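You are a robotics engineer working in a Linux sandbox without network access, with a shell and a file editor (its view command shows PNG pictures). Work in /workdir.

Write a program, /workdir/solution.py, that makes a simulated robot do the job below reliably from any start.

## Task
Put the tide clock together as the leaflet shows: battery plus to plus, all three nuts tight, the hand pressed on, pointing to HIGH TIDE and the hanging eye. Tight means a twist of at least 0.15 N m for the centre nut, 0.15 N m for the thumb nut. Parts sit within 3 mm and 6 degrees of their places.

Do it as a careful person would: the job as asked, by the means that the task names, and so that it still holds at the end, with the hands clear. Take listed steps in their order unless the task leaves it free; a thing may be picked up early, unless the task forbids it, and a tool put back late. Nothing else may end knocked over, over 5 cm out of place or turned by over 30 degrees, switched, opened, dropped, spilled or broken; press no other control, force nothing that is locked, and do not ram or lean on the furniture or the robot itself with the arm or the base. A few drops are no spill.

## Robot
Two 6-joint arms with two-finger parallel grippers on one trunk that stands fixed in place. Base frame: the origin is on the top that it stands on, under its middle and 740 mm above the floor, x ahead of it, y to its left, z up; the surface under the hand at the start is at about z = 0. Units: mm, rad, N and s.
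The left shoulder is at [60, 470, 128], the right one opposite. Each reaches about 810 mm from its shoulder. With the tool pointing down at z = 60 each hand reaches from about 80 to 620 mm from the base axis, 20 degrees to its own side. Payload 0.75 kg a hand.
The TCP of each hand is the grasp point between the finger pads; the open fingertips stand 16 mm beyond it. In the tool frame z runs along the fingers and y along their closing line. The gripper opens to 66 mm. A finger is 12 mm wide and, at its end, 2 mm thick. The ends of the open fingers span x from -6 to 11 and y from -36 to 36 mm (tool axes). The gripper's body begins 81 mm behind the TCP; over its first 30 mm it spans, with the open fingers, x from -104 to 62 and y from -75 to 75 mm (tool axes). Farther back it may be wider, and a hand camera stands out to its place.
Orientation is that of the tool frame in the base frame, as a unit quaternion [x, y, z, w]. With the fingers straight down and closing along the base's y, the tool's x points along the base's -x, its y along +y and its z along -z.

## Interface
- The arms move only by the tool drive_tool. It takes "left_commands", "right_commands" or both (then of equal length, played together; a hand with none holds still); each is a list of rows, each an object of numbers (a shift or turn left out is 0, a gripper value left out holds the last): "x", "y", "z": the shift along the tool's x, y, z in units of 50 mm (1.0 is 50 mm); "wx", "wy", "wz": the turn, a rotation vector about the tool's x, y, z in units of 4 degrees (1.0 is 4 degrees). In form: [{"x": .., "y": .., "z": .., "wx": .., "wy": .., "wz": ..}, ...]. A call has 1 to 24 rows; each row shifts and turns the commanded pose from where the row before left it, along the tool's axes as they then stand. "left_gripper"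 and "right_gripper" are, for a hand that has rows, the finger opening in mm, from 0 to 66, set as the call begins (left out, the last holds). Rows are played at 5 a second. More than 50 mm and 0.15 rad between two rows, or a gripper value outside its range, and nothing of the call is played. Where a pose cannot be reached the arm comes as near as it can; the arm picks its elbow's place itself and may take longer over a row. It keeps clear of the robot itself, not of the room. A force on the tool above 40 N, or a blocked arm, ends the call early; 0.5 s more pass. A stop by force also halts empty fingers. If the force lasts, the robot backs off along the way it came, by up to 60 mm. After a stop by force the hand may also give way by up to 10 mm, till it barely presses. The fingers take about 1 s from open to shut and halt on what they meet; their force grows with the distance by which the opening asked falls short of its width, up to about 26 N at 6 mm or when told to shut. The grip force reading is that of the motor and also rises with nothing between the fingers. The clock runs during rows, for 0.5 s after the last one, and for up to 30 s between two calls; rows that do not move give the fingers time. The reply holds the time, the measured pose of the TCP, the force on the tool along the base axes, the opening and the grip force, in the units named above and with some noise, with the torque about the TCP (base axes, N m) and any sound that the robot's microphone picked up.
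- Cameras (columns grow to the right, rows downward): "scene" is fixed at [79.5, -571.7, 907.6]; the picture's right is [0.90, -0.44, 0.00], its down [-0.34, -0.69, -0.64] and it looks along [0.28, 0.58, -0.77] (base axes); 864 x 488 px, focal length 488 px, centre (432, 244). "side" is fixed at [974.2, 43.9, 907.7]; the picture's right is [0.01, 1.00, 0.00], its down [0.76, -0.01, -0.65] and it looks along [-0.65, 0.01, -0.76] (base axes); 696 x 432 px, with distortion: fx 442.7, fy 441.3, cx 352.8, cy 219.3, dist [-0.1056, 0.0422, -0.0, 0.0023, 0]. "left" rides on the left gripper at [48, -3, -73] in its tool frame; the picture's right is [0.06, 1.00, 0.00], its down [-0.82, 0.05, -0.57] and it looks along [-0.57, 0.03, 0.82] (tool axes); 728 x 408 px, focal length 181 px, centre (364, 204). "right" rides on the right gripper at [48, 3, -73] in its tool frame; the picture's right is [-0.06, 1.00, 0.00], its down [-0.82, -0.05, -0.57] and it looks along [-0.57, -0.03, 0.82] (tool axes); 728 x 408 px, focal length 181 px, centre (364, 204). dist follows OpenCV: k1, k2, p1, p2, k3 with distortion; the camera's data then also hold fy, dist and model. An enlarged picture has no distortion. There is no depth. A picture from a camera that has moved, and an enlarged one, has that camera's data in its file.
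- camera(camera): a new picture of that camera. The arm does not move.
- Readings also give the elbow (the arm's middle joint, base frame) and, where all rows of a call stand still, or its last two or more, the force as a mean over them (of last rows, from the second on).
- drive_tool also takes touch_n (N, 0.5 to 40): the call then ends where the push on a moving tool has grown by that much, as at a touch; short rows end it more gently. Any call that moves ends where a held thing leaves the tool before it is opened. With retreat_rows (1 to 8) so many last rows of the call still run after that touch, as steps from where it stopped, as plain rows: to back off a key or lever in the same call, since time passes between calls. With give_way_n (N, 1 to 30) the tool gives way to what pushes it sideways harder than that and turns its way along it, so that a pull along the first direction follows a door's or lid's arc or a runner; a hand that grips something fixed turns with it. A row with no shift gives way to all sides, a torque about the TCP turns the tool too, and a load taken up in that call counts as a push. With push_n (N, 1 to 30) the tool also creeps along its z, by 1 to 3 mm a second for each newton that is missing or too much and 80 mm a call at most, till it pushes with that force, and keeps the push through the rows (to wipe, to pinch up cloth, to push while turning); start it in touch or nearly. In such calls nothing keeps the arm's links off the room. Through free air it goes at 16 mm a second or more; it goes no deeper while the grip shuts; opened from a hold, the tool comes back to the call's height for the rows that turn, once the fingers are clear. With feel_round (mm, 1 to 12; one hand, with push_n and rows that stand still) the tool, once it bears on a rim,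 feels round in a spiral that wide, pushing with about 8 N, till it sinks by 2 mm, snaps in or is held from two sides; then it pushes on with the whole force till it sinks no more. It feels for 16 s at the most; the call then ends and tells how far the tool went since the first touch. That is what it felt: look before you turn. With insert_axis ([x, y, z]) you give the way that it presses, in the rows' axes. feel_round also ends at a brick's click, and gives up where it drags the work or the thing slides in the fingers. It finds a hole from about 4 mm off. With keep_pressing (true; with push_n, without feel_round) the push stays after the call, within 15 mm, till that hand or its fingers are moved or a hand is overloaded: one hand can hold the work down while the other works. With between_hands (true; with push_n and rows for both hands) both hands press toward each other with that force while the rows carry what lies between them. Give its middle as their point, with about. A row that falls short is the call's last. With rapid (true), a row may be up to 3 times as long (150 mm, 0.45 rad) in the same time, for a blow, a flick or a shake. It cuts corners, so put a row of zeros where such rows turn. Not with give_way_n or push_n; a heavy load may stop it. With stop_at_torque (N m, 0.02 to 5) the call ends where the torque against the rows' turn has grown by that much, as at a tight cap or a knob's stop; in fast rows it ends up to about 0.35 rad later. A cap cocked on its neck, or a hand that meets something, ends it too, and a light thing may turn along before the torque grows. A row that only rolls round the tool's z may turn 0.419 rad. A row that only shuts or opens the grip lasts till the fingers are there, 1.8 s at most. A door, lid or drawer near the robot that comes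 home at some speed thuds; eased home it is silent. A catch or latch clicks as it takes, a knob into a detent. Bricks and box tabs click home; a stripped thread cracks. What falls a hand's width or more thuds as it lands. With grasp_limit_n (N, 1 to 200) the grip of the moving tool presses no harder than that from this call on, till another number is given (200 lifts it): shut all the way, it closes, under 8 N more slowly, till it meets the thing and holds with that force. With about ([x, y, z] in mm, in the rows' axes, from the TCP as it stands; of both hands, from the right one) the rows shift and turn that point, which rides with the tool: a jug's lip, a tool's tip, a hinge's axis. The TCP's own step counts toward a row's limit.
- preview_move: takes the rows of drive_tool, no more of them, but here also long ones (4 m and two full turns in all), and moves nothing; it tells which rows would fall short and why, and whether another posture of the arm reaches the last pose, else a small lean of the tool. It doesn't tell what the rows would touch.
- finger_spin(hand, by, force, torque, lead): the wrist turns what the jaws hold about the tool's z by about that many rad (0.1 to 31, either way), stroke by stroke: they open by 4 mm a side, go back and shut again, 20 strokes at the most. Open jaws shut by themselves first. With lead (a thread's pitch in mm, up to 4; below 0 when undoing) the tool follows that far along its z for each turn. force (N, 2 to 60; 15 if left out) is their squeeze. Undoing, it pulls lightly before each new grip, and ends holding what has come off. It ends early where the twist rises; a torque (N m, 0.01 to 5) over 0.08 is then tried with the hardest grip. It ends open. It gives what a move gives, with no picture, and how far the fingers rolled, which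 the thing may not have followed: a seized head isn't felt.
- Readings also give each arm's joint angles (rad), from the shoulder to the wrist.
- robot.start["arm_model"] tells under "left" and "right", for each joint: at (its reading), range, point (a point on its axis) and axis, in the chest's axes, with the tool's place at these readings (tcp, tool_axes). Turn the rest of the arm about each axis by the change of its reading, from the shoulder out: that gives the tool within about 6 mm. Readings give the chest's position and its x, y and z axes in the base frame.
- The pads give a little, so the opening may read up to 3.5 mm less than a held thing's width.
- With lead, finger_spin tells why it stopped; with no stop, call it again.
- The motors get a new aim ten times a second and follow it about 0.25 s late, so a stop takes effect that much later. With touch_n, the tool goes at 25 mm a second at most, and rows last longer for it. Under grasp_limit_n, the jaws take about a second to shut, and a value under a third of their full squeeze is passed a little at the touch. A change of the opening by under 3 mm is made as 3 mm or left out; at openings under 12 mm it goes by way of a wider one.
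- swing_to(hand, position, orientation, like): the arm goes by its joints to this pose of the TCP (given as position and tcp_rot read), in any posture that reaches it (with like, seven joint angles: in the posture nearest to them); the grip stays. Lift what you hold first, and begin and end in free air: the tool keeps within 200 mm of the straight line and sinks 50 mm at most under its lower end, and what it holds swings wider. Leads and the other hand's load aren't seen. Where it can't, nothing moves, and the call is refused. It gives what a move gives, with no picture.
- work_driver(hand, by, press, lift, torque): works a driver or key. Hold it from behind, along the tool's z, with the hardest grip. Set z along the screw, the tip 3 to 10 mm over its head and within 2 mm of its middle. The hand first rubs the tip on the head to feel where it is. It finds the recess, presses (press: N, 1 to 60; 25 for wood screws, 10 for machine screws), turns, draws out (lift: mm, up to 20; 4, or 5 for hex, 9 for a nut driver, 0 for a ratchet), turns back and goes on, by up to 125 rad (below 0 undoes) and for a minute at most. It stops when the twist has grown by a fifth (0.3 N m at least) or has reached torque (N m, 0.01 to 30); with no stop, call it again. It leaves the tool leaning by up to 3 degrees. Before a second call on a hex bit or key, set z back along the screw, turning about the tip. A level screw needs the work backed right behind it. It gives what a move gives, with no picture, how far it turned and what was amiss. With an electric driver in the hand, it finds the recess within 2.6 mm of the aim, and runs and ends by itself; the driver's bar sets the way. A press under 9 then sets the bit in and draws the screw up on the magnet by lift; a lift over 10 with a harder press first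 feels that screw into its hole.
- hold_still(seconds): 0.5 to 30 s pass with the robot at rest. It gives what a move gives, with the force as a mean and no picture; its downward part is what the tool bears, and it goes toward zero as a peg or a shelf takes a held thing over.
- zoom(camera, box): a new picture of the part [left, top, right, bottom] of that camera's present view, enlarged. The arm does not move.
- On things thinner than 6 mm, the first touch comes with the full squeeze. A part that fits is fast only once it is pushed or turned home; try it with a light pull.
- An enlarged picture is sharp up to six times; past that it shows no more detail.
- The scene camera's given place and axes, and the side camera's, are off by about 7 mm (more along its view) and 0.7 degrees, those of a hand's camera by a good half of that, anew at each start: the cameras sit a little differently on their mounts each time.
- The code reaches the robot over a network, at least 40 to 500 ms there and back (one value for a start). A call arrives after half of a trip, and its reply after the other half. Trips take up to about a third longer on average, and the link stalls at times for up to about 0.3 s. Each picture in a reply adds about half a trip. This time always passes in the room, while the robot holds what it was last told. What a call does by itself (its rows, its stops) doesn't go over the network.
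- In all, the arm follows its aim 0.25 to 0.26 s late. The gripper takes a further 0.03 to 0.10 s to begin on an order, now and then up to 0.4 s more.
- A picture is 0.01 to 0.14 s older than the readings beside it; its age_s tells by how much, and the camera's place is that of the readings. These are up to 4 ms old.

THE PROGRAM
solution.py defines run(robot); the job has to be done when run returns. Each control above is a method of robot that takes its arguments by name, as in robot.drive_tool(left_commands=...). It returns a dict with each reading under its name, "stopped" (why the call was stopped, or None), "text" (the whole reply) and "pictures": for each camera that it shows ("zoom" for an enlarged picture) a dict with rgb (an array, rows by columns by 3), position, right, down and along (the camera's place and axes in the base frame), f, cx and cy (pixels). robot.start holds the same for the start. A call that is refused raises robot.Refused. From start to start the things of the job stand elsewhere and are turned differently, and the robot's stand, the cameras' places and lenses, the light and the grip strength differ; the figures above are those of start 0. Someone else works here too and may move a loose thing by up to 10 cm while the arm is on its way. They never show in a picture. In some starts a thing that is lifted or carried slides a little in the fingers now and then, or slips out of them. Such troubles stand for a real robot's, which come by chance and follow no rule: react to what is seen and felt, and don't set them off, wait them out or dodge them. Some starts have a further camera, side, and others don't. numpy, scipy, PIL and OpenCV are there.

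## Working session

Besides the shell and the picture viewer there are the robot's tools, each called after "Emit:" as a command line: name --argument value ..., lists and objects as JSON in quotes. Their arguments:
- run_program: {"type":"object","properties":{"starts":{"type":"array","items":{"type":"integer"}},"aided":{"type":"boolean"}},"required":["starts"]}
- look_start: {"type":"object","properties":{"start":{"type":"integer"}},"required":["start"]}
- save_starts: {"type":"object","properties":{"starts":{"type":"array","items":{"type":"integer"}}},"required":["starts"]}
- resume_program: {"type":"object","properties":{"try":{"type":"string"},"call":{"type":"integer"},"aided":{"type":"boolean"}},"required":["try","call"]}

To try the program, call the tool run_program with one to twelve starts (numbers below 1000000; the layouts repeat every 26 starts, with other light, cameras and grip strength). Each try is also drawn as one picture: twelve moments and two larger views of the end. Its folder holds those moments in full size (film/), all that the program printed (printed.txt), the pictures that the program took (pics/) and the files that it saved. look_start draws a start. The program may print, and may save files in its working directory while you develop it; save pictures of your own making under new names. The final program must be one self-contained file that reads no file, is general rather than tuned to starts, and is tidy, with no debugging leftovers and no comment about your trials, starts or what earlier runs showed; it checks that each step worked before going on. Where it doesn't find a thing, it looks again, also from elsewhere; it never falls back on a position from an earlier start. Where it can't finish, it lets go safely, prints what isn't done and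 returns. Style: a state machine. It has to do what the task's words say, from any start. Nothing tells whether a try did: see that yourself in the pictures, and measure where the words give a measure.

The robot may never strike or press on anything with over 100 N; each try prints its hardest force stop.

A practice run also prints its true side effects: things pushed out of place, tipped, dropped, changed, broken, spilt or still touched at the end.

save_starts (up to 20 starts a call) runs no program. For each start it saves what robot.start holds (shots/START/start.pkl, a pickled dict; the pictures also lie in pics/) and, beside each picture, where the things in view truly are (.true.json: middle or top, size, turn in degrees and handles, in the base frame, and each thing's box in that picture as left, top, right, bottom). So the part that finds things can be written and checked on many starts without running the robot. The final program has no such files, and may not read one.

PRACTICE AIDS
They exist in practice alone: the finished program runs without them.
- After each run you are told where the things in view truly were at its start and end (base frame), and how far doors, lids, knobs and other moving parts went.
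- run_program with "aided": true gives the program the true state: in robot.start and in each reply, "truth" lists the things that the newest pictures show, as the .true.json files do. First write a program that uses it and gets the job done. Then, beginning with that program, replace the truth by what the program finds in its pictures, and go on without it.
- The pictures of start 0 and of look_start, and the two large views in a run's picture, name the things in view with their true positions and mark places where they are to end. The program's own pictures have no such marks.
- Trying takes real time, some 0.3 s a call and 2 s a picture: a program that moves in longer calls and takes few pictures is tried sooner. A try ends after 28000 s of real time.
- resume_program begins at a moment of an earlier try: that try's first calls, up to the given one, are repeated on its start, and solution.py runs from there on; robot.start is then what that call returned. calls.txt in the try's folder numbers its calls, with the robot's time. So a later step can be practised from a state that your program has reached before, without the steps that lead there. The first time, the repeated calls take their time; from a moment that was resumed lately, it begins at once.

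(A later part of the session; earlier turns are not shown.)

```bash
cd /workdir && cat src/c_shapes.py src/d_parts.py src/d_search.py
```

```text
# ------------------------------------------------------------------ shapes
# Each part's origin is under its middle (or its spindle); x points to the
# hanging eye once it is mounted. The battery's z runs to its plus end.

STUD_Y, STUD_TOP, POST_TOP, BACK_TOP, BOARD_TOP = 69.0, 70.0, 48.0, 18.0, 8.0


def back_shape():
    s = Shape(3)
    s.circle(80, BACK_TOP)
    s.cylinder(80, 0, BACK_TOP)
    s.spacing = 1.5
    s.circle(11, 7, (89, 0), (-2, 2))
    s.cylinder(11, 0, 7, (89, 0))
    for half in (22.4, 25.4):
        for z in (BACK_TOP, 23):
            s.rectangle(9 - half, 9 + half, -half, half, z)
    s.box(-35, -23, -25.4, 25.4, 0, 22)
    for way in (1, -1):
        wall, clip, contact = (sorted(way * np.array(span)) for span in ((22.4, 25.4), (15, 21), (25.4, 28.6)))
        s.box(9 + wall[0], 9 + wall[1], -25.4, 25.4, 0, 23)
        s.box(-16.4, 34.4, *wall, 0, 23)
        post = (0, way * STUD_Y)
        s.drum(6, BACK_TOP, POST_TOP, post)
        s.flank(2.9, POST_TOP, STUD_TOP - 2, post)
        s.cylinder(2.9, 0, STUD_TOP - 1, post)
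        s.circle(1.95, STUD_TOP, post)
        for z in (BACK_TOP, 22):
            s.line((-29 + way * 6, -14, z), (-29 + way * 6, 14, z))
        for x in (-39.3, -21.8):
            s.box(x, x + 3.1, *clip, 0, 29.2)
            for y in clip:
                s.line((x, y, 29.2), (x + 3.1, y, 29.2))
        for z in (BACK_TOP, 29.2):
            s.line((-39.3, clip[0], z), (-39.3, clip[1], z))
        s.box(-35, -23, *contact, 0, 30.8)
        for y, z in ((28.6, BACK_TOP), (28.6, 30.8), (25.4, 22)):
            s.line((-35, way * y, z), (-23, way * y, z))
    return s


def battery_shape(r=7, l=25, band=11.45):
    s = Shape(1)
    s.drum(r, -l, l)
    s.circle(r, band)
    return s


def movement_shape(a=22, h=19.5, r1=3.76, h1=38, r2=2.78, h2=43, r3=1.6, h3=50):
    s = Shape(1.5)
    s.box(9 - a, 9 + a, -a, a, 0, h)
    for z in (0, h):
        s.rectangle(9 - a, 9 + a, -a, a, z)
    for x in (9 - a, 9 + a):
        for y in (-a, a):
            s.line((x, y, 0), (x, y, h))
    s.spacing = 0.8
    s.circle(r1, 30)
    for radius, z0, z1 in ((r1, h + 5, h1), (r2, h1 + 1.5, h2), (r3, h2, h3 - 1)):
        s.flank(radius, z0, z1)
        s.cylinder(radius, 0, z1)
    s.circle(r2, h2)
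    s.circle(r3, h3 - 1)
    return s


def dial_shape(R=49, r1=45.75, r2=32.2, t=3.2, rh=10.5, h=11, rb=4.25, t0=32.1, t1=45.7, tw=6.8):
    s = Shape(3)
    for radius in (R, r1, r2):
        s.circle(radius, t)
    s.cylinder(R, 0, t)
    s.spacing = 0.8
    s.drum(rh, t, h)
    s.circle(rb, h)
    s.outline([(t1, tw), (t0, 0), (t1, -tw), (t1, tw)], t)
    return s


def nut_shape(R, h, rb):
    s = Shape(0.8)
    s.circle(R, h)
    s.circle(rb, h)
    s.flank(R + 0.1, 1, h)
    s.cylinder(R, 0, h)
    s.spacing = 1.6
    s.circle(R, 0.8)
    return s


def hand_shape(R=7, h=9.9, t=1.8, w0=3.73, w1=0.62, w2=3.3, w3=4.93, L=40, B=16):
    s = Shape(0.8)
    s.circle(R, h)
    s.flank(R, t, h)
    s.cylinder(R, 0, h)
    s.box(-B, L, -0.5, 0.5, 0, t)
    s.line((-B, -w3, t), (-B, w3, t))
    for way in (1, -1):
        s.circle(R, 0, arc=sorted((way * 0.6, way * 2.6)))
        s.line((7, way * w0, t), (L, way * w1, t))
        s.line((-7, way * w2, t), (-B, way * w3, t))
    return s


def rim_shape(ri=50.9, ro=54, rl=54.6, h=38, hl=38, z0=0.8, re=10.05, he=38, hb=30.3, rb=3.4, w=8.85):
    s = Shape(3)
    for radius, z in ((ri, h), (ri, z0), (ro, z0)):
        s.circle(radius, z)
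    s.cylinder(ro, z0, h, bore=ri)
    s.cylinder(rl, hl - 1, hl, bore=ri)
    for way in (1, -1):
        angle, ear = way * np.pi / 2, (0, way * STUD_Y)
        s.spacing = 3
        s.circle(rl, hl, arc=(angle + 0.2, angle + np.pi - 0.2))
        s.spacing = 1
        s.circle(rb, he, ear)
        s.cylinder(re, hb, he, ear, rb)
        s.box(-w, w, *sorted((way * 52, way * 64)), hb, he)
        for z in (hb, he):
            s.circle(re, z, ear, (angle - 2.1, angle + 2.1))
            for x in (-w, w):
                s.line((x, way * 55, z), (x, way * 62, z))
    return s


def finger_shape(opening):
    """Both fingers in the tool's frame: wedges that widen from their tips."""
    s = Shape(0.7)
    for way in (1, -1):
        y = opening / 2
        s.line((8.55, way * y, 16), (-1.7, way * y, 16))
        s.line((-1.7, way * y, 16), (-6.47, way * (y + 0.33), -9))
        s.line((8.55, way * (y + 1), 16), (13.7, way * (y + 11.5), -9))
        s.solids.append(Solid([(0, 0, 1, 16), (0, -way, 0, -y), (0, way, 0.42, y + 7.7),
                               (1, 0, 0.21, 11.9), (-1, 0, 0.19, 4.7)]))
        s.box(-15, 40, *sorted((way * (y + 1), way * (y + 35))), -90, -52)
    s.box(-104, 20, -75, 75, -120, -70)
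    return s


def leaflet_shape():
    """The leaning sheet and the room behind it, from the middle of its lower edge."""
    s = Shape(8)
    s.line((0, -210, 0), (0, 210, 0))
    s.spacing = 1
    for y in (-210, 210):
        s.line((0, y, 0), (12, y, 20))
    s.solids.append(Solid([(-0.866, 0, 0.5, 0), (1, 0, 0, 175), (0, 1, 0, 210), (0, -1, 0, 210), (0, 0, 1, 265)]))
    return s


def board_shape():
    s = Shape(8)
    s.box(-130, 130, -135, 135, -10, BOARD_TOP)
    for border in (0, 8):
        s.rectangle(border - 130, 130 - border, border - 135, 135 - border, BOARD_TOP)
    return s


def stand_shape():
    """The robot's pole and the feet of its arms."""
    s = Shape(8)
    s.cylinder(24, 0, 1000)
    s.cylinder(46, 0, 55)
    for shoulder in SHOULDER.values():
        s.cylinder(105, 0, 15, shoulder[:2])
        s.cylinder(65, 0, 170, shoulder[:2])
    return s


@lru_cache
def gripper_points(opening):
    """Points on the gripper's hull in the tool's frame, and the room each should keep."""
    points = [(x, way * (opening / 2 + y), 16 - up)
              for up in (0, 4, 8, 14, 20, 28, 36, 46, 58, 72, 86) for way in (1, -1)
              for x in np.linspace(-6 - 0.15 * up, 9 + 0.21 * up + max(up - 58, 0) / 2, 4)
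              for y in np.linspace(0, 2 + 0.42 * up, 2 + up // 25)]
    points += [(x, y, z) for x in np.linspace(-104, 62, 7) for y in np.linspace(-75, 75, 7)
               for z in (-81, -140) if z == -81 or abs(y) == 75 or x in (-104, 62)]
    points = np.array(points)
    return points, np.minimum(0.1 * (16 - points[:, 2]), 10)


# ------------------------------------------------------------------- parts

def pointing_down(p, yaw=0.0, lean=0.0):
    """A tool pose; the camera looks along `yaw`, and `lean` raises the fingers that way."""
    return upright(p, yaw) @ DOWN @ spin(Y, -lean)


def angles(count):
    return np.arange(count) * 2 * np.pi / count


def ring(radius, z, arc=(0, 360), count=16):
    a = np.linspace(*arc, count, endpoint=False) * DEG
    return np.c_[radius * np.cos(a), radius * np.sin(a), 0 * a + z]


def grid(xs, ys, zs):
    return np.array([(x, y, z) for x in xs for y in ys for z in zs], float)


class Thing:
    """Something on the table. Its pose T is None while it is unknown or in a hand."""

    def __init__(self, name, shape, extent, T=None):
        self.name, self.shape, self.extent, self.T = name, shape, extent, T


class Grasp:
    """The tool's pose in the part's frame, and the width that the fingers close on."""

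    def __init__(self, T, width, lean=0.0):
        self.T, self.width, self.lean, self.cost = T, width, lean, 5 * abs(lean)


def pinch(point, yaw, lean, width, rest=np.eye(4), ahead=2.0):
    """The grasp with the fingertips at a point of the part, `ahead` mm off the wrist's axis."""
    tips = pointing_down(np.add(point, 5 * abs(np.sin(lean)) * Z), yaw, lean)
    return Grasp(rest @ tips @ shift(-ahead, 0, -16), width, lean)


class Part(Thing):
    """A thing that can be recognised: by its edges, and by patches of colour.

    `face` is the middle of the side seen from above, `level` its usual height
    over the table, and `attitudes` are the ways in which the part may lie.
    """

    def __init__(self, name, shape, extent, face, level, attitudes, patches, grasps=(), seats=(),
                 entry=0.0, guides=ring(1, 0, count=2), perch=2.5, crown=None, pitch=0.0, thread=0.0):
        super().__init__(name, shape, extent)
        self.face, self.level, self.attitudes, self.patches = np.array(face, float), level, attitudes, patches
        self.grasps, self.seats, self.entry, self.guides = grasps, seats, entry, guides
        self.perch, self.crown, self.pitch, self.thread = perch + thread, crown, pitch, thread
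        self.in_hand, self.seat, self.fast, self.mounted = None, None, False, False
        self.failed_grasps = []
        self.is_nut = pitch > 0

    @property
    def spot(self):
        return apply(self.T, self.face)

    def lying(self, spot, yaw):
        """The part's pose when it lies flat on the ground at a spot."""
        T = self.attitudes[0] @ shift(*-self.face)
        return upright(spot - apply(T, self.shape.points)[:, 2].min() * Z, yaw) @ T

    def at_rest(self, T):
        """A fitted pose cleared of its noise: the roll of a lying cylinder, a slight tilt."""
        flat = self.attitudes[0]
        if abs(flat[2, 2]) < 0.5:
            T = max((T @ spin(Z, a) for a in angles(180)), key=lambda U: (U @ inv(flat))[2, 2])
        if tilt_of(T @ inv(flat)) > 5 * DEG:
            return T
        return upright(apply(T, self.face), yaw_of(T @ inv(flat))) @ flat @ shift(*-self.face)


LEANS = np.radians([0, 10, -10, 20, -20, 32, -32])
FLAT = [spin(Z, a) for a in angles(36)]
MOVEMENT_TOP = BACK_TOP + 20
PIN_TOP = BACK_TOP + 50


def make_board():
    def border(out):
        return np.r_[grid([-130 - out, 130 + out], range(-120, 121, 40), [BOARD_TOP]),
                     grid(range(-120, 121, 40), [-135 - out, 135 + out], [BOARD_TOP])]

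    return Part("board", board_shape(), 190, (0, 0, BOARD_TOP), BOARD_TOP, [spin(Z, a) for a in angles(120)[:60]],
                [("-table", border(-14)), ("table", border(9))])


def make_leaflet():
    return Part("leaflet", leaflet_shape(), 380, (0, 0, 0), 0, [spin(Z, a * DEG) for a in range(-30, 31, 2)],
                [("-table", grid([12, 30], range(-195, 196, 30), [0])), ("table", grid([-8], range(-195, 196, 30), [0])),
                 *(("table", grid([0, 10, 20], [y], [0])) for y in (-236, 236))])


def make_back():
    return Part("back", back_shape(), 105, (0, 0, BACK_TOP), BACK_TOP, FLAT,
                [("wood", ring(73, BACK_TOP)), ("-wood", ring(98, BACK_TOP)), ("-table", ring(8, 7) + 89 * X),
                 ("-wood", grid([-29], [-18, -9, 0, 9, 18], [22]))])


def make_battery():
    rest = spin(Y, -np.pi / 2)
    return Part("battery", battery_shape(), 27, (0, 0, 0), 12, [T @ inv(rest) for T in FLAT],
                [("blue", grid([0], [-3, 3], range(-21, 8, 7))), ("red", grid([0], [-3, 3], [16, 21]))],
                [pinch((x, 0, -4), yaw, lean, 14, rest) for x in (0, -18, 18) for yaw in angles(2) for lean in LEANS],
                [upright((-29, 0, 29), -np.pi / 2) @ inv(rest)], 10, grid([0], [0], [-18, 18]), perch=8.5, crown=7)


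def make_movement():
    return Part("movement", movement_shape(), 52, (9, 0, 19.5), 25, FLAT,
                [("dark", grid([-8, 9, 26], [-17, 17], [19.5])), ("warm", ring(2.5, 33, count=8)),
                 *(("grey", ring(18.5, 19.5, (a, a + 90), 4) + 9 * X) for a in range(0, 360, 90))],
                [pinch((9, 0, 9.5), yaw, lean, 44) for yaw in angles(4) for lean in LEANS],
                [shift(z=BACK_TOP)], 5, ring(22, 0, count=4) + 9 * X)


def make_dial():
    return Part("dial", dial_shape(), 51, (0, 0, 3.2), 21, FLAT,
                [("blue", np.r_[ring(36, 3.2, (20, 85), 6), ring(36, 3.2, (-20, -85), 6)]),
                 ("warm", ring(36, 3.2, (100, 270))), ("light", ring(17, 3.2)), ("red", grid([40, 43], [0], [3.2]))],
                [pinch((0, 0, 5), yaw + np.pi / 8, lean, 19.8) for yaw in angles(8) for lean in LEANS],
                [shift(z=MOVEMENT_TOP)], PIN_TOP - MOVEMENT_TOP)


def make_nut(name, radius, height, bore, tint, place, tip, pitch, thread):
    tilts = [np.eye(4)] + [spin(Z, a) @ spin(Y, tilt * DEG) for tilt in (24, 45) for a in angles(8)]
    return Part(name, nut_shape(radius, height, bore), 19, (0, 0, height), height + 4, tilts,
                [(tint, ring(8, height)), ("-table", ring(8, height))],
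                [pinch((0, 0, 3.5), yaw, lean, 2 * radius, ahead=1) for yaw in angles(24) for lean in LEANS],
                [upright(place, a) for a in angles(24)], tip - place[2], pitch=pitch, thread=thread)


def make_hand():
    return Part("hand", hand_shape(), 41, (0, 0, 1.8), 7, [spin(Z, a) for a in angles(48)],
                [("red", grid([-13, 12, 17, 22, 27], [0], [1.8])), ("red", ring(3, 5, count=6)),
                 ("-red", grid([17, 22, 27], [-7, 7], [1.8])), ("-blue", ring(13, 1.8))],
                [pinch((0, 0, 2.5), yaw, lean, 14) for yaw in angles(2) for lean in LEANS],
                [shift(z=61)], PIN_TOP - 61, perch=5.5, crown=11)


def make_rim():
    walls = [a + half for a in np.radians([0, 25, -25, 50, -50]) for half in angles(2)]
    return Part("rim", rim_shape(), 88, (0, 0, 38), 45, FLAT[:18],
                [("brass", ring(52.7, 38, count=24)), ("warm", grid([-6, 6], [-72, -62, 62, 72], [38])),
                 ("-brass", ring(15, 38))],
                [pinch((52.7 * np.cos(a), 52.7 * np.sin(a), 26), a + np.pi / 2 + half, lean, 3.5)
                 for a in walls for half in angles(2) for lean in LEANS],
                [upright(BACK_TOP * Z, a) for a in angles(2)], STUD_TOP - POST_TOP + 2,
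                grid([0], [-STUD_Y, STUD_Y], [30]))


def make_parts():
    """The loose parts in the leaflet's order."""
    return [make_battery(), make_movement(), make_dial(),
            make_nut("centre nut", 10.95, 11, 4.33, "grey", (0, 0, MOVEMENT_TOP + 11), PIN_TOP, 1.25, 7),
            make_hand(), make_rim(),
            *(make_nut("thumb nut", 11.47, 13, 3.32, "warm", (0, y, POST_TOP + 8), STUD_TOP, 1.0, 11)
              for y in (-STUD_Y, STUD_Y))]


# ------------------------------------------------------- recognising things

TABLE_LOW, TABLE_HIGH = np.array([-30, -620]), np.array([700, 740])


def ramp(x, a, b):
    return np.clip((x - a) / (b - a), 0, 1)


def tint(name, rgb, level):
    """How well colours, from 0 to 1, answer to a name; `level` is the table's brightness."""
    if name[0] == "-":
        return 1 - tint(name[1:], rgb, level)
    r, g, b = np.moveaxis(np.log(rgb + 8), -1, 0)
    red, yellow, light = r - g, g - b, rgb[..., 1] / level
    return {"table": lambda: ramp(yellow - red, 0.06, 0.13) * ramp(red, 0.06, 0.01) * ramp(light, 1.75, 1.5),
            "grey": lambda: ramp(abs(yellow - red), 0.2, 0.1) * ramp(abs(red + yellow - 0.1), 0.4, 0.25),
            "red": lambda: ramp(red - yellow, 0.15, 0.4),
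            "blue": lambda: ramp(red + yellow, 0, -0.15),
            "warm": lambda: np.maximum(ramp(red + yellow, 0.22, 0.42) * ramp(yellow, 0.12, 0.24), ramp(r, 5.4, 5.5)),
            "brass": lambda: np.maximum(ramp(yellow - red, 0.15, 0.3) * ramp(yellow, 0.22, 0.35), ramp(g, 5.4, 5.5)),
            "wood": lambda: ramp(red, 0.17, 0.28) * ramp(abs(yellow - red), 0.3, 0.17),
            "dark": lambda: ramp(light, 1.05, 0.65),
            "light": lambda: ramp(light, 0.85, 1.15)}[name]()


def table_level(view):
    rgb = view.smooth[::6, ::6].reshape(-1, 3)
    green = rgb[tint("table", rgb, 255) > 0.5, 1]
    return np.median(np.r_[green[green > 50], np.full(100, 120.0)])


class TopView:
    """A view redrawn as seen from above, true to scale at one height. Rows run along x."""

    def __init__(self, view, level, cell, low=None, high=None):
        if low is None:
            corners = view.on_level(grid([0, 1], [0, 1], [0])[:, :2] * view.size, level)[:, :2]
            low, high = (np.clip(c, TABLE_LOW, TABLE_HIGH) for c in (corners.min(0), corners.max(0)))
        x, y = np.meshgrid(*(np.arange(a, b + cell, cell) for a, b in zip(low, high)), indexing="ij")
        self.points = np.dstack([x, y, 0 * x + level])
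        pixels = view.project(self.points).astype(np.float32)
        blur = 0.4 * cell * view.f / max(view.T[2, 3] - level, 60)
        source = cv2.GaussianBlur(view.smooth, (0, 0), blur) if blur > 0.8 else view.smooth
        self.rgb = cv2.remap(source, pixels, None, cv2.INTER_LINEAR, borderMode=cv2.BORDER_REPLICATE)
        u, v = np.meshgrid(*(np.arange(0, n, 8) for n in view.size))
        clear = view.shows(view.on_level(np.c_[u.ravel(), v.ravel()], level), border=-1).reshape(u.shape)
        self.shown = cv2.remap(clear.astype(np.float32), pixels / 8, None, cv2.INTER_LINEAR) > 0.99

    def edges(self, directions=8):
        """For each direction across an edge, how clearly such an edge passes near each cell."""
        gx, gy = (cv2.Sobel(self.rgb, cv2.CV_32F, *order, scale=1 / 8) for order in ((0, 1), (1, 0)))
        xx, yy, xy = ((a * b).sum(2) for a, b in ((gx, gx), (gy, gy), (gx, gy)))
        power = xx + yy + 1e-6
        clear = self.shown * power / (power + 12)
        return [cv2.dilate(clear * ramp(((xx - yy) * np.cos(a) + 2 * xy * np.sin(a)) / power, 0.55, 0.9),
                           np.ones((2, 2))) for a in angles(directions)]


def likely_poses(view, part, count):
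    """Where the part's outline and colours match best: (score, [poses]) for each place."""
    cell = max(1.25, part.extent / 60)
    top, level = TopView(view, part.level, cell), table_level(view)
    pad = int(part.extent * 1.2 / cell) + 2
    layers = top.edges() + [np.where(top.shown, tint(name, top.rgb, level), 0.25) for name, _ in part.patches]
    layers = np.pad(np.array(layers, np.float32), ((0, 0), (pad, pad), (pad, pad)))

    def probes(attitude):
        T = attitude @ shift(*-part.face)
        points, tangents = part.shape.seen_from(apply(inv(T), 1e4 * Z))
        near = np.abs((points - part.face) @ part.attitudes[0][2, :3]) < 6
        some = np.flatnonzero(near)[np.linspace(0, near.sum() - 1, 48).astype(int)]
        along = tangents[some] @ T[:2, :3].T
        direction = np.round(np.arctan2(along[:, 0], -along[:, 1]) * 8 / np.pi).astype(int) % 8
        groups = [(direction, points[some])] + [(np.full(len(p), 8 + i), p) for i, (_, p) in enumerate(part.patches)]
        return [np.c_[layer, np.round(apply(T, p)[:, :2] / cell).astype(int) + pad] @ strides for layer, p in groups]

    def scores(cells, templates):
        return np.array([np.prod([flat[cells[:, None] + group].mean(1) + 0.1 for group in groups], axis=0)
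                         for groups in templates])

    flat, strides = layers.ravel(), np.array(layers.strides) // 4
    templates = [probes(attitude) for attitude in part.attitudes]
    rng = np.random.default_rng(0)
    blend = [rng.choice(np.concatenate(group), 64) for group in zip(*templates)]
    rough = top.shown[::2, ::2].astype(np.float32)
    rough[rough > 0] = scores(2 * np.argwhere(rough) @ strides[1:], [blend])[0]
    peaks = np.argwhere((rough > 0) & (rough == cv2.dilate(rough, np.ones((5, 5)))))
    peaks = 2 * peaks[np.argsort(-rough[tuple(peaks.T)])[:40]]
    around = np.argwhere(np.ones((9, 9))) - 4
    places = np.clip((peaks[:, None] + around).reshape(-1, 2), 0, np.array(top.shown.shape) - 1)
    if top.shown.sum() < 12000:
        places = np.argwhere(top.shown)
    table = scores(places @ strides[1:], templates)
    found = []
    while len(found) < count and table.size and table.max() > 0:
        near = norm(places - places[table.max(0).argmax()], axis=1) < 8
        ranks = np.argsort(-table[:, near].max(1))[:5]
        spots = top.points[tuple(places[near][table[ranks][:, near].argmax(1)].T)]
        found.append((table.max(), [shift(*p) @ part.attitudes[i] @ shift(*-part.face) for i, p in zip(ranks, spots)]))
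        table[:, near] = 0
    return found


def colour_match(views, part, T):
    """How well the part's patches show their colours, from 0 to 1."""
    marks = []
    for name, patch in part.patches:
        points = apply(T, patch)
        seen = [tint(name, v.sample(v.project(points)), table_level(v))[v.shows(points)] for v in views]
        marks.append((np.concatenate(seen).sum() + 0.25) / (sum(map(len, seen)) + 0.5))
    return np.prod(ramp(np.array(marks), -0.15, 0.6))


def jittered(T, mm, degrees, count=6):
    """T and some poses around it, for a fit to start from."""
    steps = np.random.default_rng(0).normal(size=(count, 6)) * np.repeat([mm, degrees * DEG], 3)
    return [T] + [nudge(T, step) for step in steps]


def best_fit(views, part, guesses, prior=spread(8, 12), reach=4.0):
    """The fit from any of the guesses that edges and colours bear out best, and its mark."""
    fits = [fit(views, part.shape, guess, prior, reach) for guess in guesses]
    marks = [f.count / (f.count / max(f.share, 1e-3) + 15) * colour_match(views, part, f.T) for f in fits]
    return fits[np.argmax(marks)], max(marks)


def candidates(views, part, count=6):
    """Poses at which the views may show the part, the best first, with their marks."""
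    places = [(score, view, poses) for view in views for score, poses in likely_poses(view, part, 4)]
    places.sort(key=lambda place: -place[0])
    found = []
    for score, view, poses in places[:count]:
        if score > 0.3 * places[0][0]:
            f, mark = best_fit([view], part, poses, spread(4, 8), max(4, part.extent / 18))
            found.append((mark * score ** 0.25, f.T))
    found.sort(key=lambda entry: -entry[0])
    return [(mark, T) for i, (mark, T) in enumerate(found)
            if all(norm((apply(T, part.face) - apply(U, part.face))[:2]) > 16 for _, U in found[:i])]
```

```bash
cd /workdir && cat src/e_arm.py src/f_calib.py
```

```text
# -------------------------------------------------------------------- arms

CAMERA_MOUNT = {"left": pose(turn([-0.48981, -0.46165, 1.4598]), [47.6, -2.85, -73]),
                "right": pose(turn([-0.46949, -0.49722, 1.57475]), [47.6, 2.85, -73])}
CAMERA_F, CAMERA_SIZE = 181.0, np.array([728, 408])
ERROR_SIZES = np.r_[10, 3, 2, 0.005, 0.012, 0.012,       # the arm's foot
                    0.008, 0.04, 0.04, 0.04,             # zeros of the elbow and wrist joints
                    5, 5, 5, 0.006, 0.006, 0.006]        # the camera on its mount
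ROW_NAMES, ROW_UNITS = ("x", "y", "z", "wx", "wy", "wz"), np.repeat([50, 4 * DEG], 3)
OPEN, HOVER, RUN_UP = 66, 50, 22
FINGERTIPS = np.array([(3.4, -10, 16), (3.4, 10, 16)])
WIND_UP = np.array([0.015, -0.07, -0.035, 0.035, 0.06, 0.025])


def above(T, height):
    """A tool pose raised within the plane of its fingers."""
    return shift(*height * unit(Z - T[2, 1] * T[:3, 1])) @ T


class Trouble(Exception):
    """A step did not work out; the state machine decides how to go on."""


class Arm:
    """One arm with its camera. Poses are true ones: the readings, corrected by calibration."""

    def __init__(self, robot, side, obstacles):
        self.robot, self.side, self.obstacles = robot, side, obstacles
        self.other, self.held, self.adrift, self.parked = None, None, True, False
        self.set_errors(np.zeros(len(ERROR_SIZES)))
        self.note(robot.start)
        self.aim, self.trail, self.tare = self.q, np.zeros(6), 0.0
        self.home = pointing_down(SHOULDER[side] + (260, 0, 110))

    # ---- where it is

    def set_errors(self, errors):
        foot = shift(*SHOULDER[self.side])
        self.errors = errors
        self.base = nudge(foot, errors[:6]) @ inv(foot)
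        self.zeros = np.r_[0, 0, errors[6:10]]
        self.mount = nudge(np.eye(4), errors[10:]) @ CAMERA_MOUNT[self.side]

    def tool_at(self, q):
        return self.base @ forward(self.side, q + self.zeros)

    @property
    def tool(self):
        return self.tool_at(self.q)

    def joints_for(self, T):
        q = inverse(self.side, inv(self.base) @ T)
        return q - self.zeros if q is not None and within_limits(q - self.zeros) else None

    def note(self, reply):
        """Take the readings; the tool's pose sharpens the coarser joint angles."""
        def read(name):
            return np.array(reply[f"{self.side}_{name}"], float)

        q = np.delete(read("joint angles"), 2) * JOINT_SIGNS[self.side]
        T = forward(self.side, q)
        weights = np.repeat([0.04, 2.5], 3)
        miss = np.r_[read("position") - T[:3, 3],
                     rotvec(Rotation.from_quat(read("tcp_rot")).as_matrix() @ T[:3, :3].T)]
        J = jacobian(self.side, q, T[:3, 3]) * weights[:, None]
        self.q = q + np.linalg.solve(J.T @ J + np.eye(6), J.T @ (miss * weights))
        self.opening, self.force, self.torque = float(read("grip_width")), read("wrist_force"), read("moment")

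    def call(self, control, **arguments):
        try:
            reply = getattr(self.robot, control)(**arguments)
        except self.robot.Refused as refusal:
            raise Trouble(f"{control} was refused: {refusal}")
        if f"{self.side}_position" in reply:
            for arm in (self, self.other):
                arm.note(reply)
                if reply["stopped"]:
                    arm.aim, arm.adrift = arm.q, True
        return reply

    # ---- keeping clear

    def clearance(self, T, opening, ignore=(), load=None):
        """The least room in mm around the gripper, the forearm and the load."""
        q = self.joints_for(T)
        if q is None:
            return -np.inf
        points, room = gripper_points(round(opening))
        elbow, wrist = (F[:3, 3] for F in link_frames(self.side, q)[1:3])
        points = np.r_[apply(T, points), np.linspace(elbow, wrist, 9)]
        room = np.r_[room, np.full(9, 45)]
        if load is not None:
            points, room = np.r_[points, apply(T, load)], np.r_[room, np.zeros(len(load))]
        least = (points[:, 2] - room).min()
        for thing in self.obstacles:
            if thing.T is not None and thing not in ignore:
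                near = norm(points - thing.T[:3, 3], axis=1) < thing.extent + room + 40
                if near.any():
                    gaps = thing.shape.distance(apply(inv(thing.T), points[near]))
                    least = min(least, (gaps - room[near]).min())
        return least

    def steps(self, a, b, mm, angle):
        """Joint positions from a to b, so close that no step exceeds mm or angle."""
        count = 1
        while True:
            path = np.linspace(a, b, count + 1)
            poses = [forward(self.side, q) for q in path]
            moves = np.array([between(A, B) for A, B in zip(poses, poses[1:])])
            excess = max(norm(moves[:, :3], axis=1).max() / mm, norm(moves[:, 3:], axis=1).max() / angle,
                         np.abs(b - a).max() / count / (2 * angle))
            if excess <= 1:
                return list(path[1:])
            count = max(count + 1, int(count * excess))

    def raised(self, T, height):
        """Joint angles for a pose higher up, drawn in toward the shoulder if need be."""
        inward = unit((SHOULDER[self.side] - T[:3, 3]) * [1, 1, 0])
        tries = (self.joints_for(shift(*pull * inward) @ above(T, height)) for pull in (0, 8, 25, 60, 120))
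        return next((q for q in tries if q is not None), None)

    def route(self, T):
        """Waypoints to T that keep clear of everything: straight, over the top, or round."""
        load = apply(self.held.in_hand, self.held.shape.points[::6]) if self.held else None

        def room(q):
            return self.clearance(self.tool_at(q), self.opening, load=load)

        goal = self.joints_for(T)
        if goal is None:
            return None
        here = np.clip(self.q, JOINT_LOW + 1e-3, JOINT_HIGH - 1e-3)
        needed = min(22, room(here) - 2, room(goal) - 2)
        ends = [[], *([self.raised(P, max(z - P[2, 3], 0)) for P in (self.tool, T)] for z in (140, 220))]
        routes = ends + [[a, via, b] for a, b in ends[1:]
                         for via in (np.r_[a[:5], b[5]], np.r_[b[:5], a[5]], self.joints_for(self.home))
                         if a is not None and b is not None]
        for vias in routes:
            stops = [here, *(q for q in vias if q is not None), goal]
            if all(room(q) > needed for a, b in zip(stops, stops[1:]) for q in self.steps(a, b, 25, 0.25)):
                return stops[1:]
        return None

    # ---- moving

    def drive(self, aims, opening=None, **options):
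        """Command these joint positions, one per row. Returns why it stopped, if it did."""
        poses = [forward(self.side, q) for q in (self.aim, *aims)]
        rows = [dict(zip(ROW_NAMES, (between(A, B) / ROW_UNITS).tolist())) for A, B in zip(poses, poses[1:])]
        if opening is not None:
            options[f"{self.side}_gripper"] = float(opening)
        for first in range(0, len(rows), 24):
            reply = self.call("drive_tool", **{f"{self.side}_commands": rows[first:first + 24]}, **options)
            stopped = reply["stopped"] or ("out of reach" if "out of reach" in reply["text"] else None)
            if stopped or "push_n" in options:
                self.aim, self.adrift = self.q, True
                return stopped
        self.aim = aims[-1]

    def swing(self, q):
        """A move by the joints, after which the commanded pose is known for sure."""
        T = forward(self.side, q)
        reply = self.call("swing_to", hand=self.side, position=T[:3, 3].tolist(),
                          orientation=Rotation.from_matrix(T[:3, :3]).as_quat().tolist(),
                          like=np.insert(q * JOINT_SIGNS[self.side], 2, 0).tolist())
        if not reply["stopped"]:
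            self.aim, self.adrift = q, False
        return reply["stopped"]

    def travel(self, T, rest=2):
        """Go through free air to T and rest there for so many rows; the other arm makes room."""
        if T is not self.home:
            self.other.park()
        route, self.parked = self.route(T), False
        if route is None:
            raise Trouble(f"the {self.side} arm has no free way to {T[:3, 3].round()}")
        path = [q for a, b in zip([self.q, *route], route) for q in self.steps(a, b, 42, 0.13)]
        stopped = self.swing(path[0]) if self.adrift else None
        stopped = stopped or self.drive(self.steps(self.aim, path[0], 42, 0.13) + path[1:] + path[-1:] * rest)
        if stopped:
            raise Trouble(f"the {self.side} arm was stopped: {stopped}")

    def park(self):
        if not self.parked or self.tool[2, 3] < self.home[2, 3] - 60:
            self.travel(self.home, rest=0)
            self.parked = True

    def straight(self, a, b, mm):
        """Joint positions that take the tool in a straight line from a to b."""
        A = forward(self.side, a)
        move = between(A, forward(self.side, b))
        count = int(max(norm(move[:3]) / mm, norm(move[3:]) / 0.1)) + 1
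        path = [inverse(self.side, nudge(A, move * i / count)) for i in range(1, count)]
        return [q for q in path if q is not None] + [b]

    def reach(self, T):
        q = self.joints_for(T)
        if q is None:
            raise Trouble(f"the {self.side} arm can't reach {T[:3, 3].round()}")
        return q

    def with_wrist_at(self, T, angle, centre):
        """Pose T turned about its z through one of its points till the wrist stands at an angle."""
        q = inverse(self.side, inv(self.base) @ T)
        if q is None:
            raise Trouble(f"the {self.side} arm can't reach {T[:3, 3].round()}")
        return T @ shift(*centre) @ spin(Z, angle + self.zeros[5] - q[5]) @ shift(*-centre)

    def rise(self, height, rest=0):
        """Draw straight back, the way the fingers came."""
        top = self.raised(self.tool, height)
        if top is not None and (stopped := self.drive(self.straight(self.aim, top, 12) + [top] * rest)):
            raise Trouble(f"the {self.side} arm was stopped: {stopped}")

    def column(self, T, heights):
        """Commands that bring the tool down through these heights over T.

        Far out the shoulder would have to turn back on the way, and would stick:
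        there it stays as it is, and the other joints make up for it.
        """
        goal, aims = self.reach(T), []
        for height in heights:
            q = self.reach(above(T, height))
            backward = np.sign(height) * max(np.sign(height) * (q[1] - goal[1]), 0)
            J = jacobian(self.side, q, forward(self.side, q)[:3, 3]) * np.repeat([1, 200], 3)[:, None]
            others = np.linalg.lstsq(np.delete(J, 1, axis=1), J[:, 1] * backward, rcond=None)[0]
            aims.append(q + np.insert(others, 1, -backward) + self.trail)
        return aims

    def descend(self, T):
        """Come down onto T so that every joint arrives from the same side each time."""
        path = self.column(T, (RUN_UP, RUN_UP / 2, 0, 0, 0))
        wound = path[0] + WIND_UP
        run_in = self.steps(self.aim, path[0], 15, 0.13) + self.steps(path[0], wound, 42, 0.13)
        if stopped := self.drive([*run_in, *np.linspace(wound, path[0], 4)[:-1], *path]):
            raise Trouble(f"the {self.side} arm was stopped: {stopped}")

    def miss(self, T, points=FINGERTIPS):
        """How far points of the tool are from where pose T has them: sideways, and up or down."""
        gaps = apply(self.tool, points) - apply(T, points)
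        return np.array([norm(gaps[:, :2], axis=1).max(), abs(gaps[:, 2].mean())])

    @property
    def push(self):
        return self.force[2] - self.tare

    def lower(self, T, tolerance, points=FINGERTIPS):
        """Bring the tool to T. The joints stick, so a miss is mended by coming down anew."""
        if self.miss(T).max() > 25:
            self.trail = np.zeros(6)
            self.descend(above(T, 20))
            self.trail, self.tare = self.aim - self.q, self.force[2]
        for i in range(10):
            self.descend(T)
            if self.push > 12:
                raise Trouble(f"the {self.side} hand met something")
            if np.all(self.miss(T, points) < np.multiply(tolerance, 1 + max(i - 2, 0) / 6)):
                break
            self.trail = self.trail + np.clip(self.reach(T) - self.q, -0.03, 0.03) / min(1.3 + i / 2, 2.5)

    def sink(self, T):
        """Go on straight down to T and a little beyond, in stages, till the tool is held up."""
        start = self.tool[2, 3] - T[2, 3]
        heights = np.linspace(start, -6, int(max(start, 0) / 6) + 3)
        aims = self.column(above(T, start), heights - start)
        for height, q in zip(heights[1:], aims[1:] + (self.aim - aims[0])):
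            stopped = self.drive([q] * 3)
            if stopped or self.push > 5 or self.tool[2, 3] - T[2, 3] > height + 6:
                break

    def bear(self, force):
        """Lean on what the tool stands on with so many N, or till it snaps in. Tells whether it did."""
        self.heard = ""
        for _ in range(8):
            missing = min((10 if "snap" in self.heard else force) - self.push, 8)
            rates = jacobian(self.side, self.q, apply(forward(self.side, self.q), 12 * Z))[2] / 1000
            aim = self.aim - missing * rates / JOINT_STIFFNESS
            if missing < 2 or self.drive([(self.aim + aim) / 2] + [aim] * 3):
                break
        return "snap" in self.heard

    def withdraw(self):
        """Ease off, open the fingers a little, draw them back, and open them wide."""
        if self.tool[2, 3] < 120:
            self.drive(self.steps(self.aim, self.q + self.trail, 10, 0.1))
            self.grip(min(self.opening + 12, OPEN))
            self.rise(HOVER + 10)
        if self.opening < OPEN - 3:
            self.grip(OPEN)

    def set_down(self):
        """Lower the load, if there is one, onto whatever is under it."""
        if self.held:
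            lowest = apply(self.tool @ self.held.in_hand, self.held.shape.points)[:, 2].min()
            self.held = None
            self.sink(above(self.tool, -lowest))

    def roll(self, angle, opening=None, step=0.4):
        """Set the fingers, then turn the wrist alone; above 0 is clockwise, seen from above."""
        aims = np.linspace(self.aim, self.aim + angle * np.eye(6)[5], int(abs(angle) / step) + 2)
        return self.drive(list(aims), opening)

    def twist(self, angle, axle):
        """Turn the tool slowly clockwise about the z of a frame that rides on it."""
        A = self.tool_at(self.aim) @ axle
        turns = np.linspace(0, -angle, int(angle / 0.13) + 2)[1:]
        aims = [self.reach(A @ spin(Z, a) @ inv(axle)) for a in turns]
        if stopped := self.drive(aims + aims[-1:] * 3):
            raise Trouble(f"the {self.side} arm was stopped: {stopped}")

    def grip(self, opening, rows=1):
        self.drive([self.aim] * rows, opening)

    # ---- looking

    def picture(self, box):
        low = np.clip(np.round(box[:2]), 0, CAMERA_SIZE - 40)
        high = np.clip(np.round(box[2:]), low + 40, CAMERA_SIZE)
        reply = self.call("zoom", camera=self.side, box=[int(edge) for edge in (*low, *high)])
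        view = View(reply["pictures"]["zoom"])
        q = inverse(self.side, view.T @ inv(CAMERA_MOUNT[self.side]))
        view.q = self.q if q is None else q
        view.arm, view.fingers = self, finger_shape(self.opening)
        return self.place(view)

    def place(self, view):
        """Give a picture its camera's pose, by the present calibration."""
        view.tool = self.tool_at(view.q)
        view.T = view.tool @ self.mount
        view.screens = [(view.fingers, view.tool, 1.0 if self.errors.any() else 8.0)]
        return view

    def look(self, points, margin):
        """An enlarged picture of these points and so many mm around them."""
        c = apply(inv(self.tool @ self.mount), np.atleast_2d(points))
        depth = np.maximum(c[:, 2:], 30)
        low = (CAMERA_F * (c[:, :2] - margin) / depth).min(0)
        high = (CAMERA_F * (c[:, :2] + margin) / depth).max(0)
        middle, half = (low + high + CAMERA_SIZE) / 2, np.maximum((high - low) / 2, CAMERA_SIZE / 12)
        return self.picture(np.r_[middle - half, middle + half])

    def vantage(self, point, distance, yaw, lean=0.0, aside=0.0):
        """The tool pose from which the camera sees a point clear of the fingers."""
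        T = pointing_down(0 * Z, yaw, lean)
        return shift(*(point - apply(T, self.mount[:3, 3] + distance * unit(np.array([-0.22, aside, 1]))))) @ T


# ------------------------------------------------------------- calibration

class Sighting:
    """A shape's pose in the camera's frame, with weights for a least-squares fit."""

    def __init__(self, view, found):
        self.q, self.T = view.q, inv(view.T) @ found.T
        doubt = np.linalg.inv(found.information + spread(100, 100)) + np.linalg.inv(spread(0.12, 0.05))
        self.weights = np.linalg.cholesky(np.linalg.inv(doubt)).T

    def misses(self, camera, T):
        return self.weights @ between(T, camera @ self.T)


def sight_fingers(arm, rng):
    view = arm.look(apply(arm.tool, [(3, -40, 8), (3, 40, 8)]), 14)
    view.screens = []
    fits = [fit([view], view.fingers, view.tool @ shift(*rng.normal(size=3) * 4), spread(8, 0.4), 5)
            for _ in range(20)]
    found = max(fits, key=lambda f: f.count)
    return Sighting(view, found) if found.share > 0.85 else None


def sight_back(view, back, rng):
    guesses = [back.T] + [T for _, poses in likely_poses(view, back, 1) for T in poses[:3]]
    for mm, degrees in ((0, 0), (3, 2), (8, 4)):
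        starts = [nudge(T, rng.normal(size=6) * np.repeat([mm, degrees * DEG], 3)) for T in guesses * (1 + mm // 2)]
        found = max((fit([view], back.shape, T, spread(15, 4), 6) for T in starts), key=lambda f: f.count)
        found = max((fit([view], back.shape, T, spread(50, 20)) for T in jittered(found.T, 1.5, 1, 3)),
                    key=lambda f: f.count)
        if found.share > 0.78 and found.count > 200:
            return Sighting(view, found)
    return None


def fit_errors(arm, fingers, sightings, back, freedom):
    """Fit the arm's errors so that all its pictures agree on where the back is."""
    def moved(x):
        return back @ upright((freedom * x[0], freedom * x[1], 0), freedom * x[2] / 200)

    def misses(x):
        arm.set_errors(x[3:] * ERROR_SIZES)
        T = moved(x)
        return np.concatenate([x, fingers.misses(arm.mount, np.eye(4)),
                               *(s.misses(arm.tool_at(s.q) @ arm.mount, T) for s in sightings)])

    x = least_squares(misses, np.r_[0, 0, 0, arm.errors / ERROR_SIZES], loss="soft_l1", f_scale=2,
                      max_nfev=15, ftol=1e-4).x
    misfit = np.abs(misses(x)[len(x) + 6:]).reshape(-1, 6).max(1)
    return moved(x), misfit


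def calibration_poses(arm, point):
    """Free poses that look at the point, each as unlike the ones before as can be."""
    draws = np.random.default_rng(0).uniform([190, -np.pi, -0.15, -0.25], [330, np.pi, 0.7, 0.25], (400, 4))
    poses = [T for T in (arm.vantage(point, *draw) for draw in draws)
             if (q := arm.joints_for(T)) is not None and 0.45 < q[4] < 1.85 and abs(q[3]) < 1.2 and q[2] > 0.7
             and T[2, 3] > 125 and arm.clearance(T, OPEN) > 35]
    joints = np.array([arm.joints_for(T) for T in poses]).reshape(-1, 6) * [3, 1.5, 1.5, 1, 1, 0.5]
    gaps = 10 - norm(joints - np.median(joints, axis=0), axis=1)
    for _ in poses:
        best = gaps.argmax()
        gaps = np.minimum(gaps, norm(joints - joints[best], axis=1))
        yield poses[best]
```

```bash
cd /workdir && cat src/g_bench.py
```

```text
# --------------------------------------------------------------- the bench

SURVEY_SPOTS = {"right": [(x, -220, 0) for x in (510, 320, 130)],
                "left": [(x, 420, 0) for x in (130, 320, 510)] + [(x, 120, 0) for x in (510, 320, 130)]}


class Bench:
    """The arms, the things on the table, and the ways of finding out where they are."""

    def __init__(self, robot):
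        self.stand = Thing("stand", stand_shape(), 2000, np.eye(4))
        self.leaflet, self.back = make_leaflet(), make_back()
        self.boards, self.parts = [make_board(), make_board()], make_parts()
        self.dial, self.centre_nut = self.parts[2:4]
        self.things = [self.stand, self.leaflet, self.back, *self.boards, *self.parts]
        self.arms = left, right = [Arm(robot, side, self.things) for side in ("left", "right")]
        left.other, right.other = right, left
        self.views = []

    def lookalikes(self, part):
        """The other loose nuts: from afar one may be taken for another."""
        nuts = [nut for nut in self.parts if nut.is_nut and not nut.mounted]
        return [nut for nut in nuts if part in nuts and nut is not part and nut.T is not None]

    def nearest_seat(self, part, T):
        return min(part.seats, key=lambda seat: norm(between(self.back.T @ seat, T)[3:]))

    def offset(self, part, T):
        """How pose T differs from the part's seat: mm aside, mm above, tilt and turn."""
        seat = self.back.T @ self.nearest_seat(part, T)
        height = (apply(T, part.guides) - apply(seat, part.guides))[:, 2].max()
        return norm((T - seat)[:2, 3]), height, tilt_of(T @ inv(seat)), yaw_of(T @ inv(seat))

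    def set_mounted(self, part, mounted):
        """A mounted part counts as a piece of the back."""
        if mounted:
            part.seat, part.T = self.nearest_seat(part, part.T), None
        else:
            part.T = self.back.T @ part.seat
        part.mounted = mounted
        self.back.shape.riders = [(p.shape, p.seat) for p in self.parts if p.mounted]

    def arm_for(self, point):
        return min(self.arms, key=lambda arm: norm(point - SHOULDER[arm.side]))

    def screen(self, views, target):
        """Mark in the views what the other known things cover."""
        open_to_view = (target, *self.boards, *self.lookalikes(target))
        covers = [(t.shape, t.T, 1.5) for t in self.things if t.T is not None and t not in open_to_view]
        for view in views:
            view.screens = view.screens[:1] + covers
            held = view.arm.held
            if held and held is not target:
                view.screens.append((held.shape, view.tool @ held.in_hand, 1.5))
        return views

    def peer(self, target, spot, radius, distance, aside=0.0):
        """Take a camera to where it has a clear view of the spot, and look."""
        arms = sorted(self.arms, key=lambda arm: norm(spot - SHOULDER[arm.side]))
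        for lean, farther, arm, turned in product((0, 0.25, 0.5), (1, 1.35, 1.8), arms,
                                                  (0, 0.6, -0.6, 1.2, -1.2, 2, -2)):
            way = spot - SHOULDER[arm.side]
            T = arm.vantage(spot, distance * farther, np.arctan2(way[1], way[0]) + turned, lean, aside)
            eye = apply(T, arm.mount[:3, 3])
            if (arm.clearance(T, OPEN) > 25 and not self.stand.shape.hides(spot[None], eye, -10)[0]
                    and arm.route(T)):
                arm.travel(T, rest=4)
                return self.screen([arm.look(spot, radius)], target)[0]
        raise Trouble(f"no camera can get a view of {spot.round()}")

    def survey(self):
        """Picture the whole table from high up."""
        self.views = []
        for arm in self.arms[::-1]:
            high = shift(z=90) @ arm.home
            arm.travel(high, rest=0)
            for spot in SURVEY_SPOTS[arm.side]:
                for lean, yaw in product((0, 0.2, 0.4, 0.6), (0, np.pi, 0.5, -0.5, 1, -1)):
                    T = arm.vantage(np.array(spot), 400, yaw, lean)
                    if arm.clearance(T, OPEN) > 25 and arm.joints_for(T)[4] < 2:
                        arm.travel(T, rest=3)
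                        self.views.append(arm.picture(np.array([182, 0, 546, 204])))
                        break
            arm.travel(high, rest=0)

    def find(self, thing, least=0.3):
        """Place a thing by the survey alone."""
        thing.T = next((T for mark, T in candidates(self.screen(self.views, thing), thing, 6 + 6 * thing.is_nut)
                        if mark > least and not self.claims(thing, T)), None)

    def claims(self, part, T):
        """The lookalikes that are thought to lie at this pose."""
        return [nut for nut in self.lookalikes(part) if norm((nut.spot - apply(T, part.face))[:2]) < 18]

    def find_fixture(self, thing, least):
        self.find(thing, least)
        if thing.T is None:
            raise Trouble(f"the {thing.name} isn't to be seen")
        thing.T = upright(thing.T[:3, 3] * [1, 1, 0], yaw_of(thing.T))

    def chart(self):
        """Place all things that aren't mounted yet by the survey, the big ones first."""
        loose = sorted((part for part in self.parts if not part.mounted), key=lambda part: -part.extent)
        for part in loose:
            part.T = None
        for view in self.views:
            view.arm.place(view)
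        self.find_fixture(self.leaflet, 0.5)
        for board, (_, T) in zip(self.boards, candidates(self.views, self.boards[0], 10)):
            board.T = upright(T[:3, 3] * [1, 1, 0], yaw_of(T))
        for part in loose:
            self.find(part)

    def calibrate(self, arm, freedom):
        """Look at the fingers, then at the back from all sides, and fit the arm's errors."""
        rng = np.random.default_rng(0)
        back, fingers, sightings = self.back, None, []
        for _, T in zip(range(16), calibration_poses(arm, back.spot)):
            if len(sightings) == 9:
                break
            if not arm.route(T):
                continue
            arm.travel(T, rest=4)
            fingers = fingers or sight_fingers(arm, rng)
            view = arm.look(back.spot, 100 if sightings else 130)
            sighting = sight_back(view, back, rng)
            if fingers and sighting:
                sightings.append(sighting)
                back.T, misfits = fit_errors(arm, fingers, sightings, back.T, freedom)
        if len(sightings) < 5:
            raise Trouble(f"the {arm.side} arm could not be calibrated")

    def inspect(self, part, guess):
        """Look closely, from two sides, where a part is thought to be. Its pose, if it is there."""
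        spot = apply(guess, part.face)
        aside = 0.28 + 0.008 * max(arm.held.extent if arm.held else 0 for arm in self.arms)
        views = [self.peer(part, spot, part.extent + 14, 150 + part.extent, way * aside) for way in (-1, 1)]
        guesses = [guess] + [T for view in views for _, poses in likely_poses(view, part, 1) for T in poses]
        found, _ = best_fit(views, part, guesses)
        found, mark = best_fit(views, part, jittered(found.T, 2, 6))
        each = min(fit([view], part.shape, found.T, spread(0.5, 1), 1).share for view in views)
        return part.at_rest(found.T) if mark > 0.5 and each > 0.45 else None

    def leads(self, part):
        """Where to look for a part: where it was, around there, all over the table."""
        if part.T is not None:
            yield part.T
            for aside in (-0.1, 0.1):
                view = self.peer(part, part.spot, 120 + part.extent, 330, aside)
                yield from (T for mark, T in candidates([view], part)[:2] if mark > 0.2)
        yield from (nut.T for nut in self.lookalikes(part))
        self.survey()
        self.chart()
        yield from (T for _, T in candidates(self.screen(self.views, part), part, 10)[:3])

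    def locate(self, part):
        for guess in self.leads(part):
            T = self.inspect(part, guess)
            if T is not None:
                for nut in self.claims(part, T):
                    nut.T = part.T
                part.T = T
                return
        part.T = None
        raise Trouble(f"the {part.name} isn't to be seen")

    def glance(self, arm, thing, prior, strays=(0,)):
        """Fit a thing anew from where the arm now stands. Tells whether it is still there."""
        views = self.screen([arm.look(thing.spot, thing.extent + 4)], thing)
        for offsets in ((0,), strays):
            fits = [fit(views, thing.shape, shift(x, y) @ thing.T, prior, 3.5) for x in offsets for y in offsets]
            found = max(fits, key=lambda f: f.count)
            if found.share > 0.7:
                break
        if found.share > 0.5:
            thing.T = thing.at_rest(found.T)
        return found.share > 0.5

    def follow_back(self, arm):
        """The back slides easily, so it is looked at before each step that depends on it."""
        return self.glance(arm, self.back, spread((3, 3, 0.3), (0.1, 0.1, 3)), range(-15, 16, 5))

    def watch_load(self, arm):
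        """See how the held part sits between the fingers."""
        part = arm.held
        expected = arm.tool @ part.in_hand
        view = arm.look(apply(expected, part.shape.points), 8)
        expected = view.tool @ part.in_hand
        for mm, degrees, count in ((1.5, 3, 6), (4, 12, 40)):
            fits = [fit([view], part.shape, T, spread(2 * mm, 1.5 * degrees), 3, expected=expected)
                    for T in jittered(expected, mm, degrees, count)]
            found = max(fits, key=lambda f: f.count * f.share)
            if found.share > 0.7:
                break
        if found.share < 0.5 or arm.opening < 1:
            raise Trouble(f"the {part.name} isn't to be seen in the fingers")
        part.in_hand = inv(view.tool) @ found.T

    def free_spots(self, radius):
        """Level places where the survey saw nothing and nothing is known to be."""
        tops = [TopView(view, 4, 2, TABLE_LOW, TABLE_HIGH) for view in self.screen(self.views, None)]
        points = tops[0].points
        nearest = np.argmin([norm(points - view.T[:3, 3], axis=2) + 1e4 * ~top.shown
                             for view, top in zip(self.views, tops)], axis=0)
        plain = np.choose(nearest, [top.shown & (np.max(top.edges(), axis=0) < 0.6) for top in tops])
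        room = 2 * cv2.distanceTransform(np.pad(plain, 1).astype(np.uint8), cv2.DIST_L2, 5)[1:-1, 1:-1]
        spots = points[::8, ::8][room[::8, ::8] > radius] * [1, 1, 0]
        for board in self.boards:
            if board.T is not None:
                spots[board.shape.distance(apply(inv(board.T), spots)) < 0, 2] = BOARD_TOP
        return spots
```

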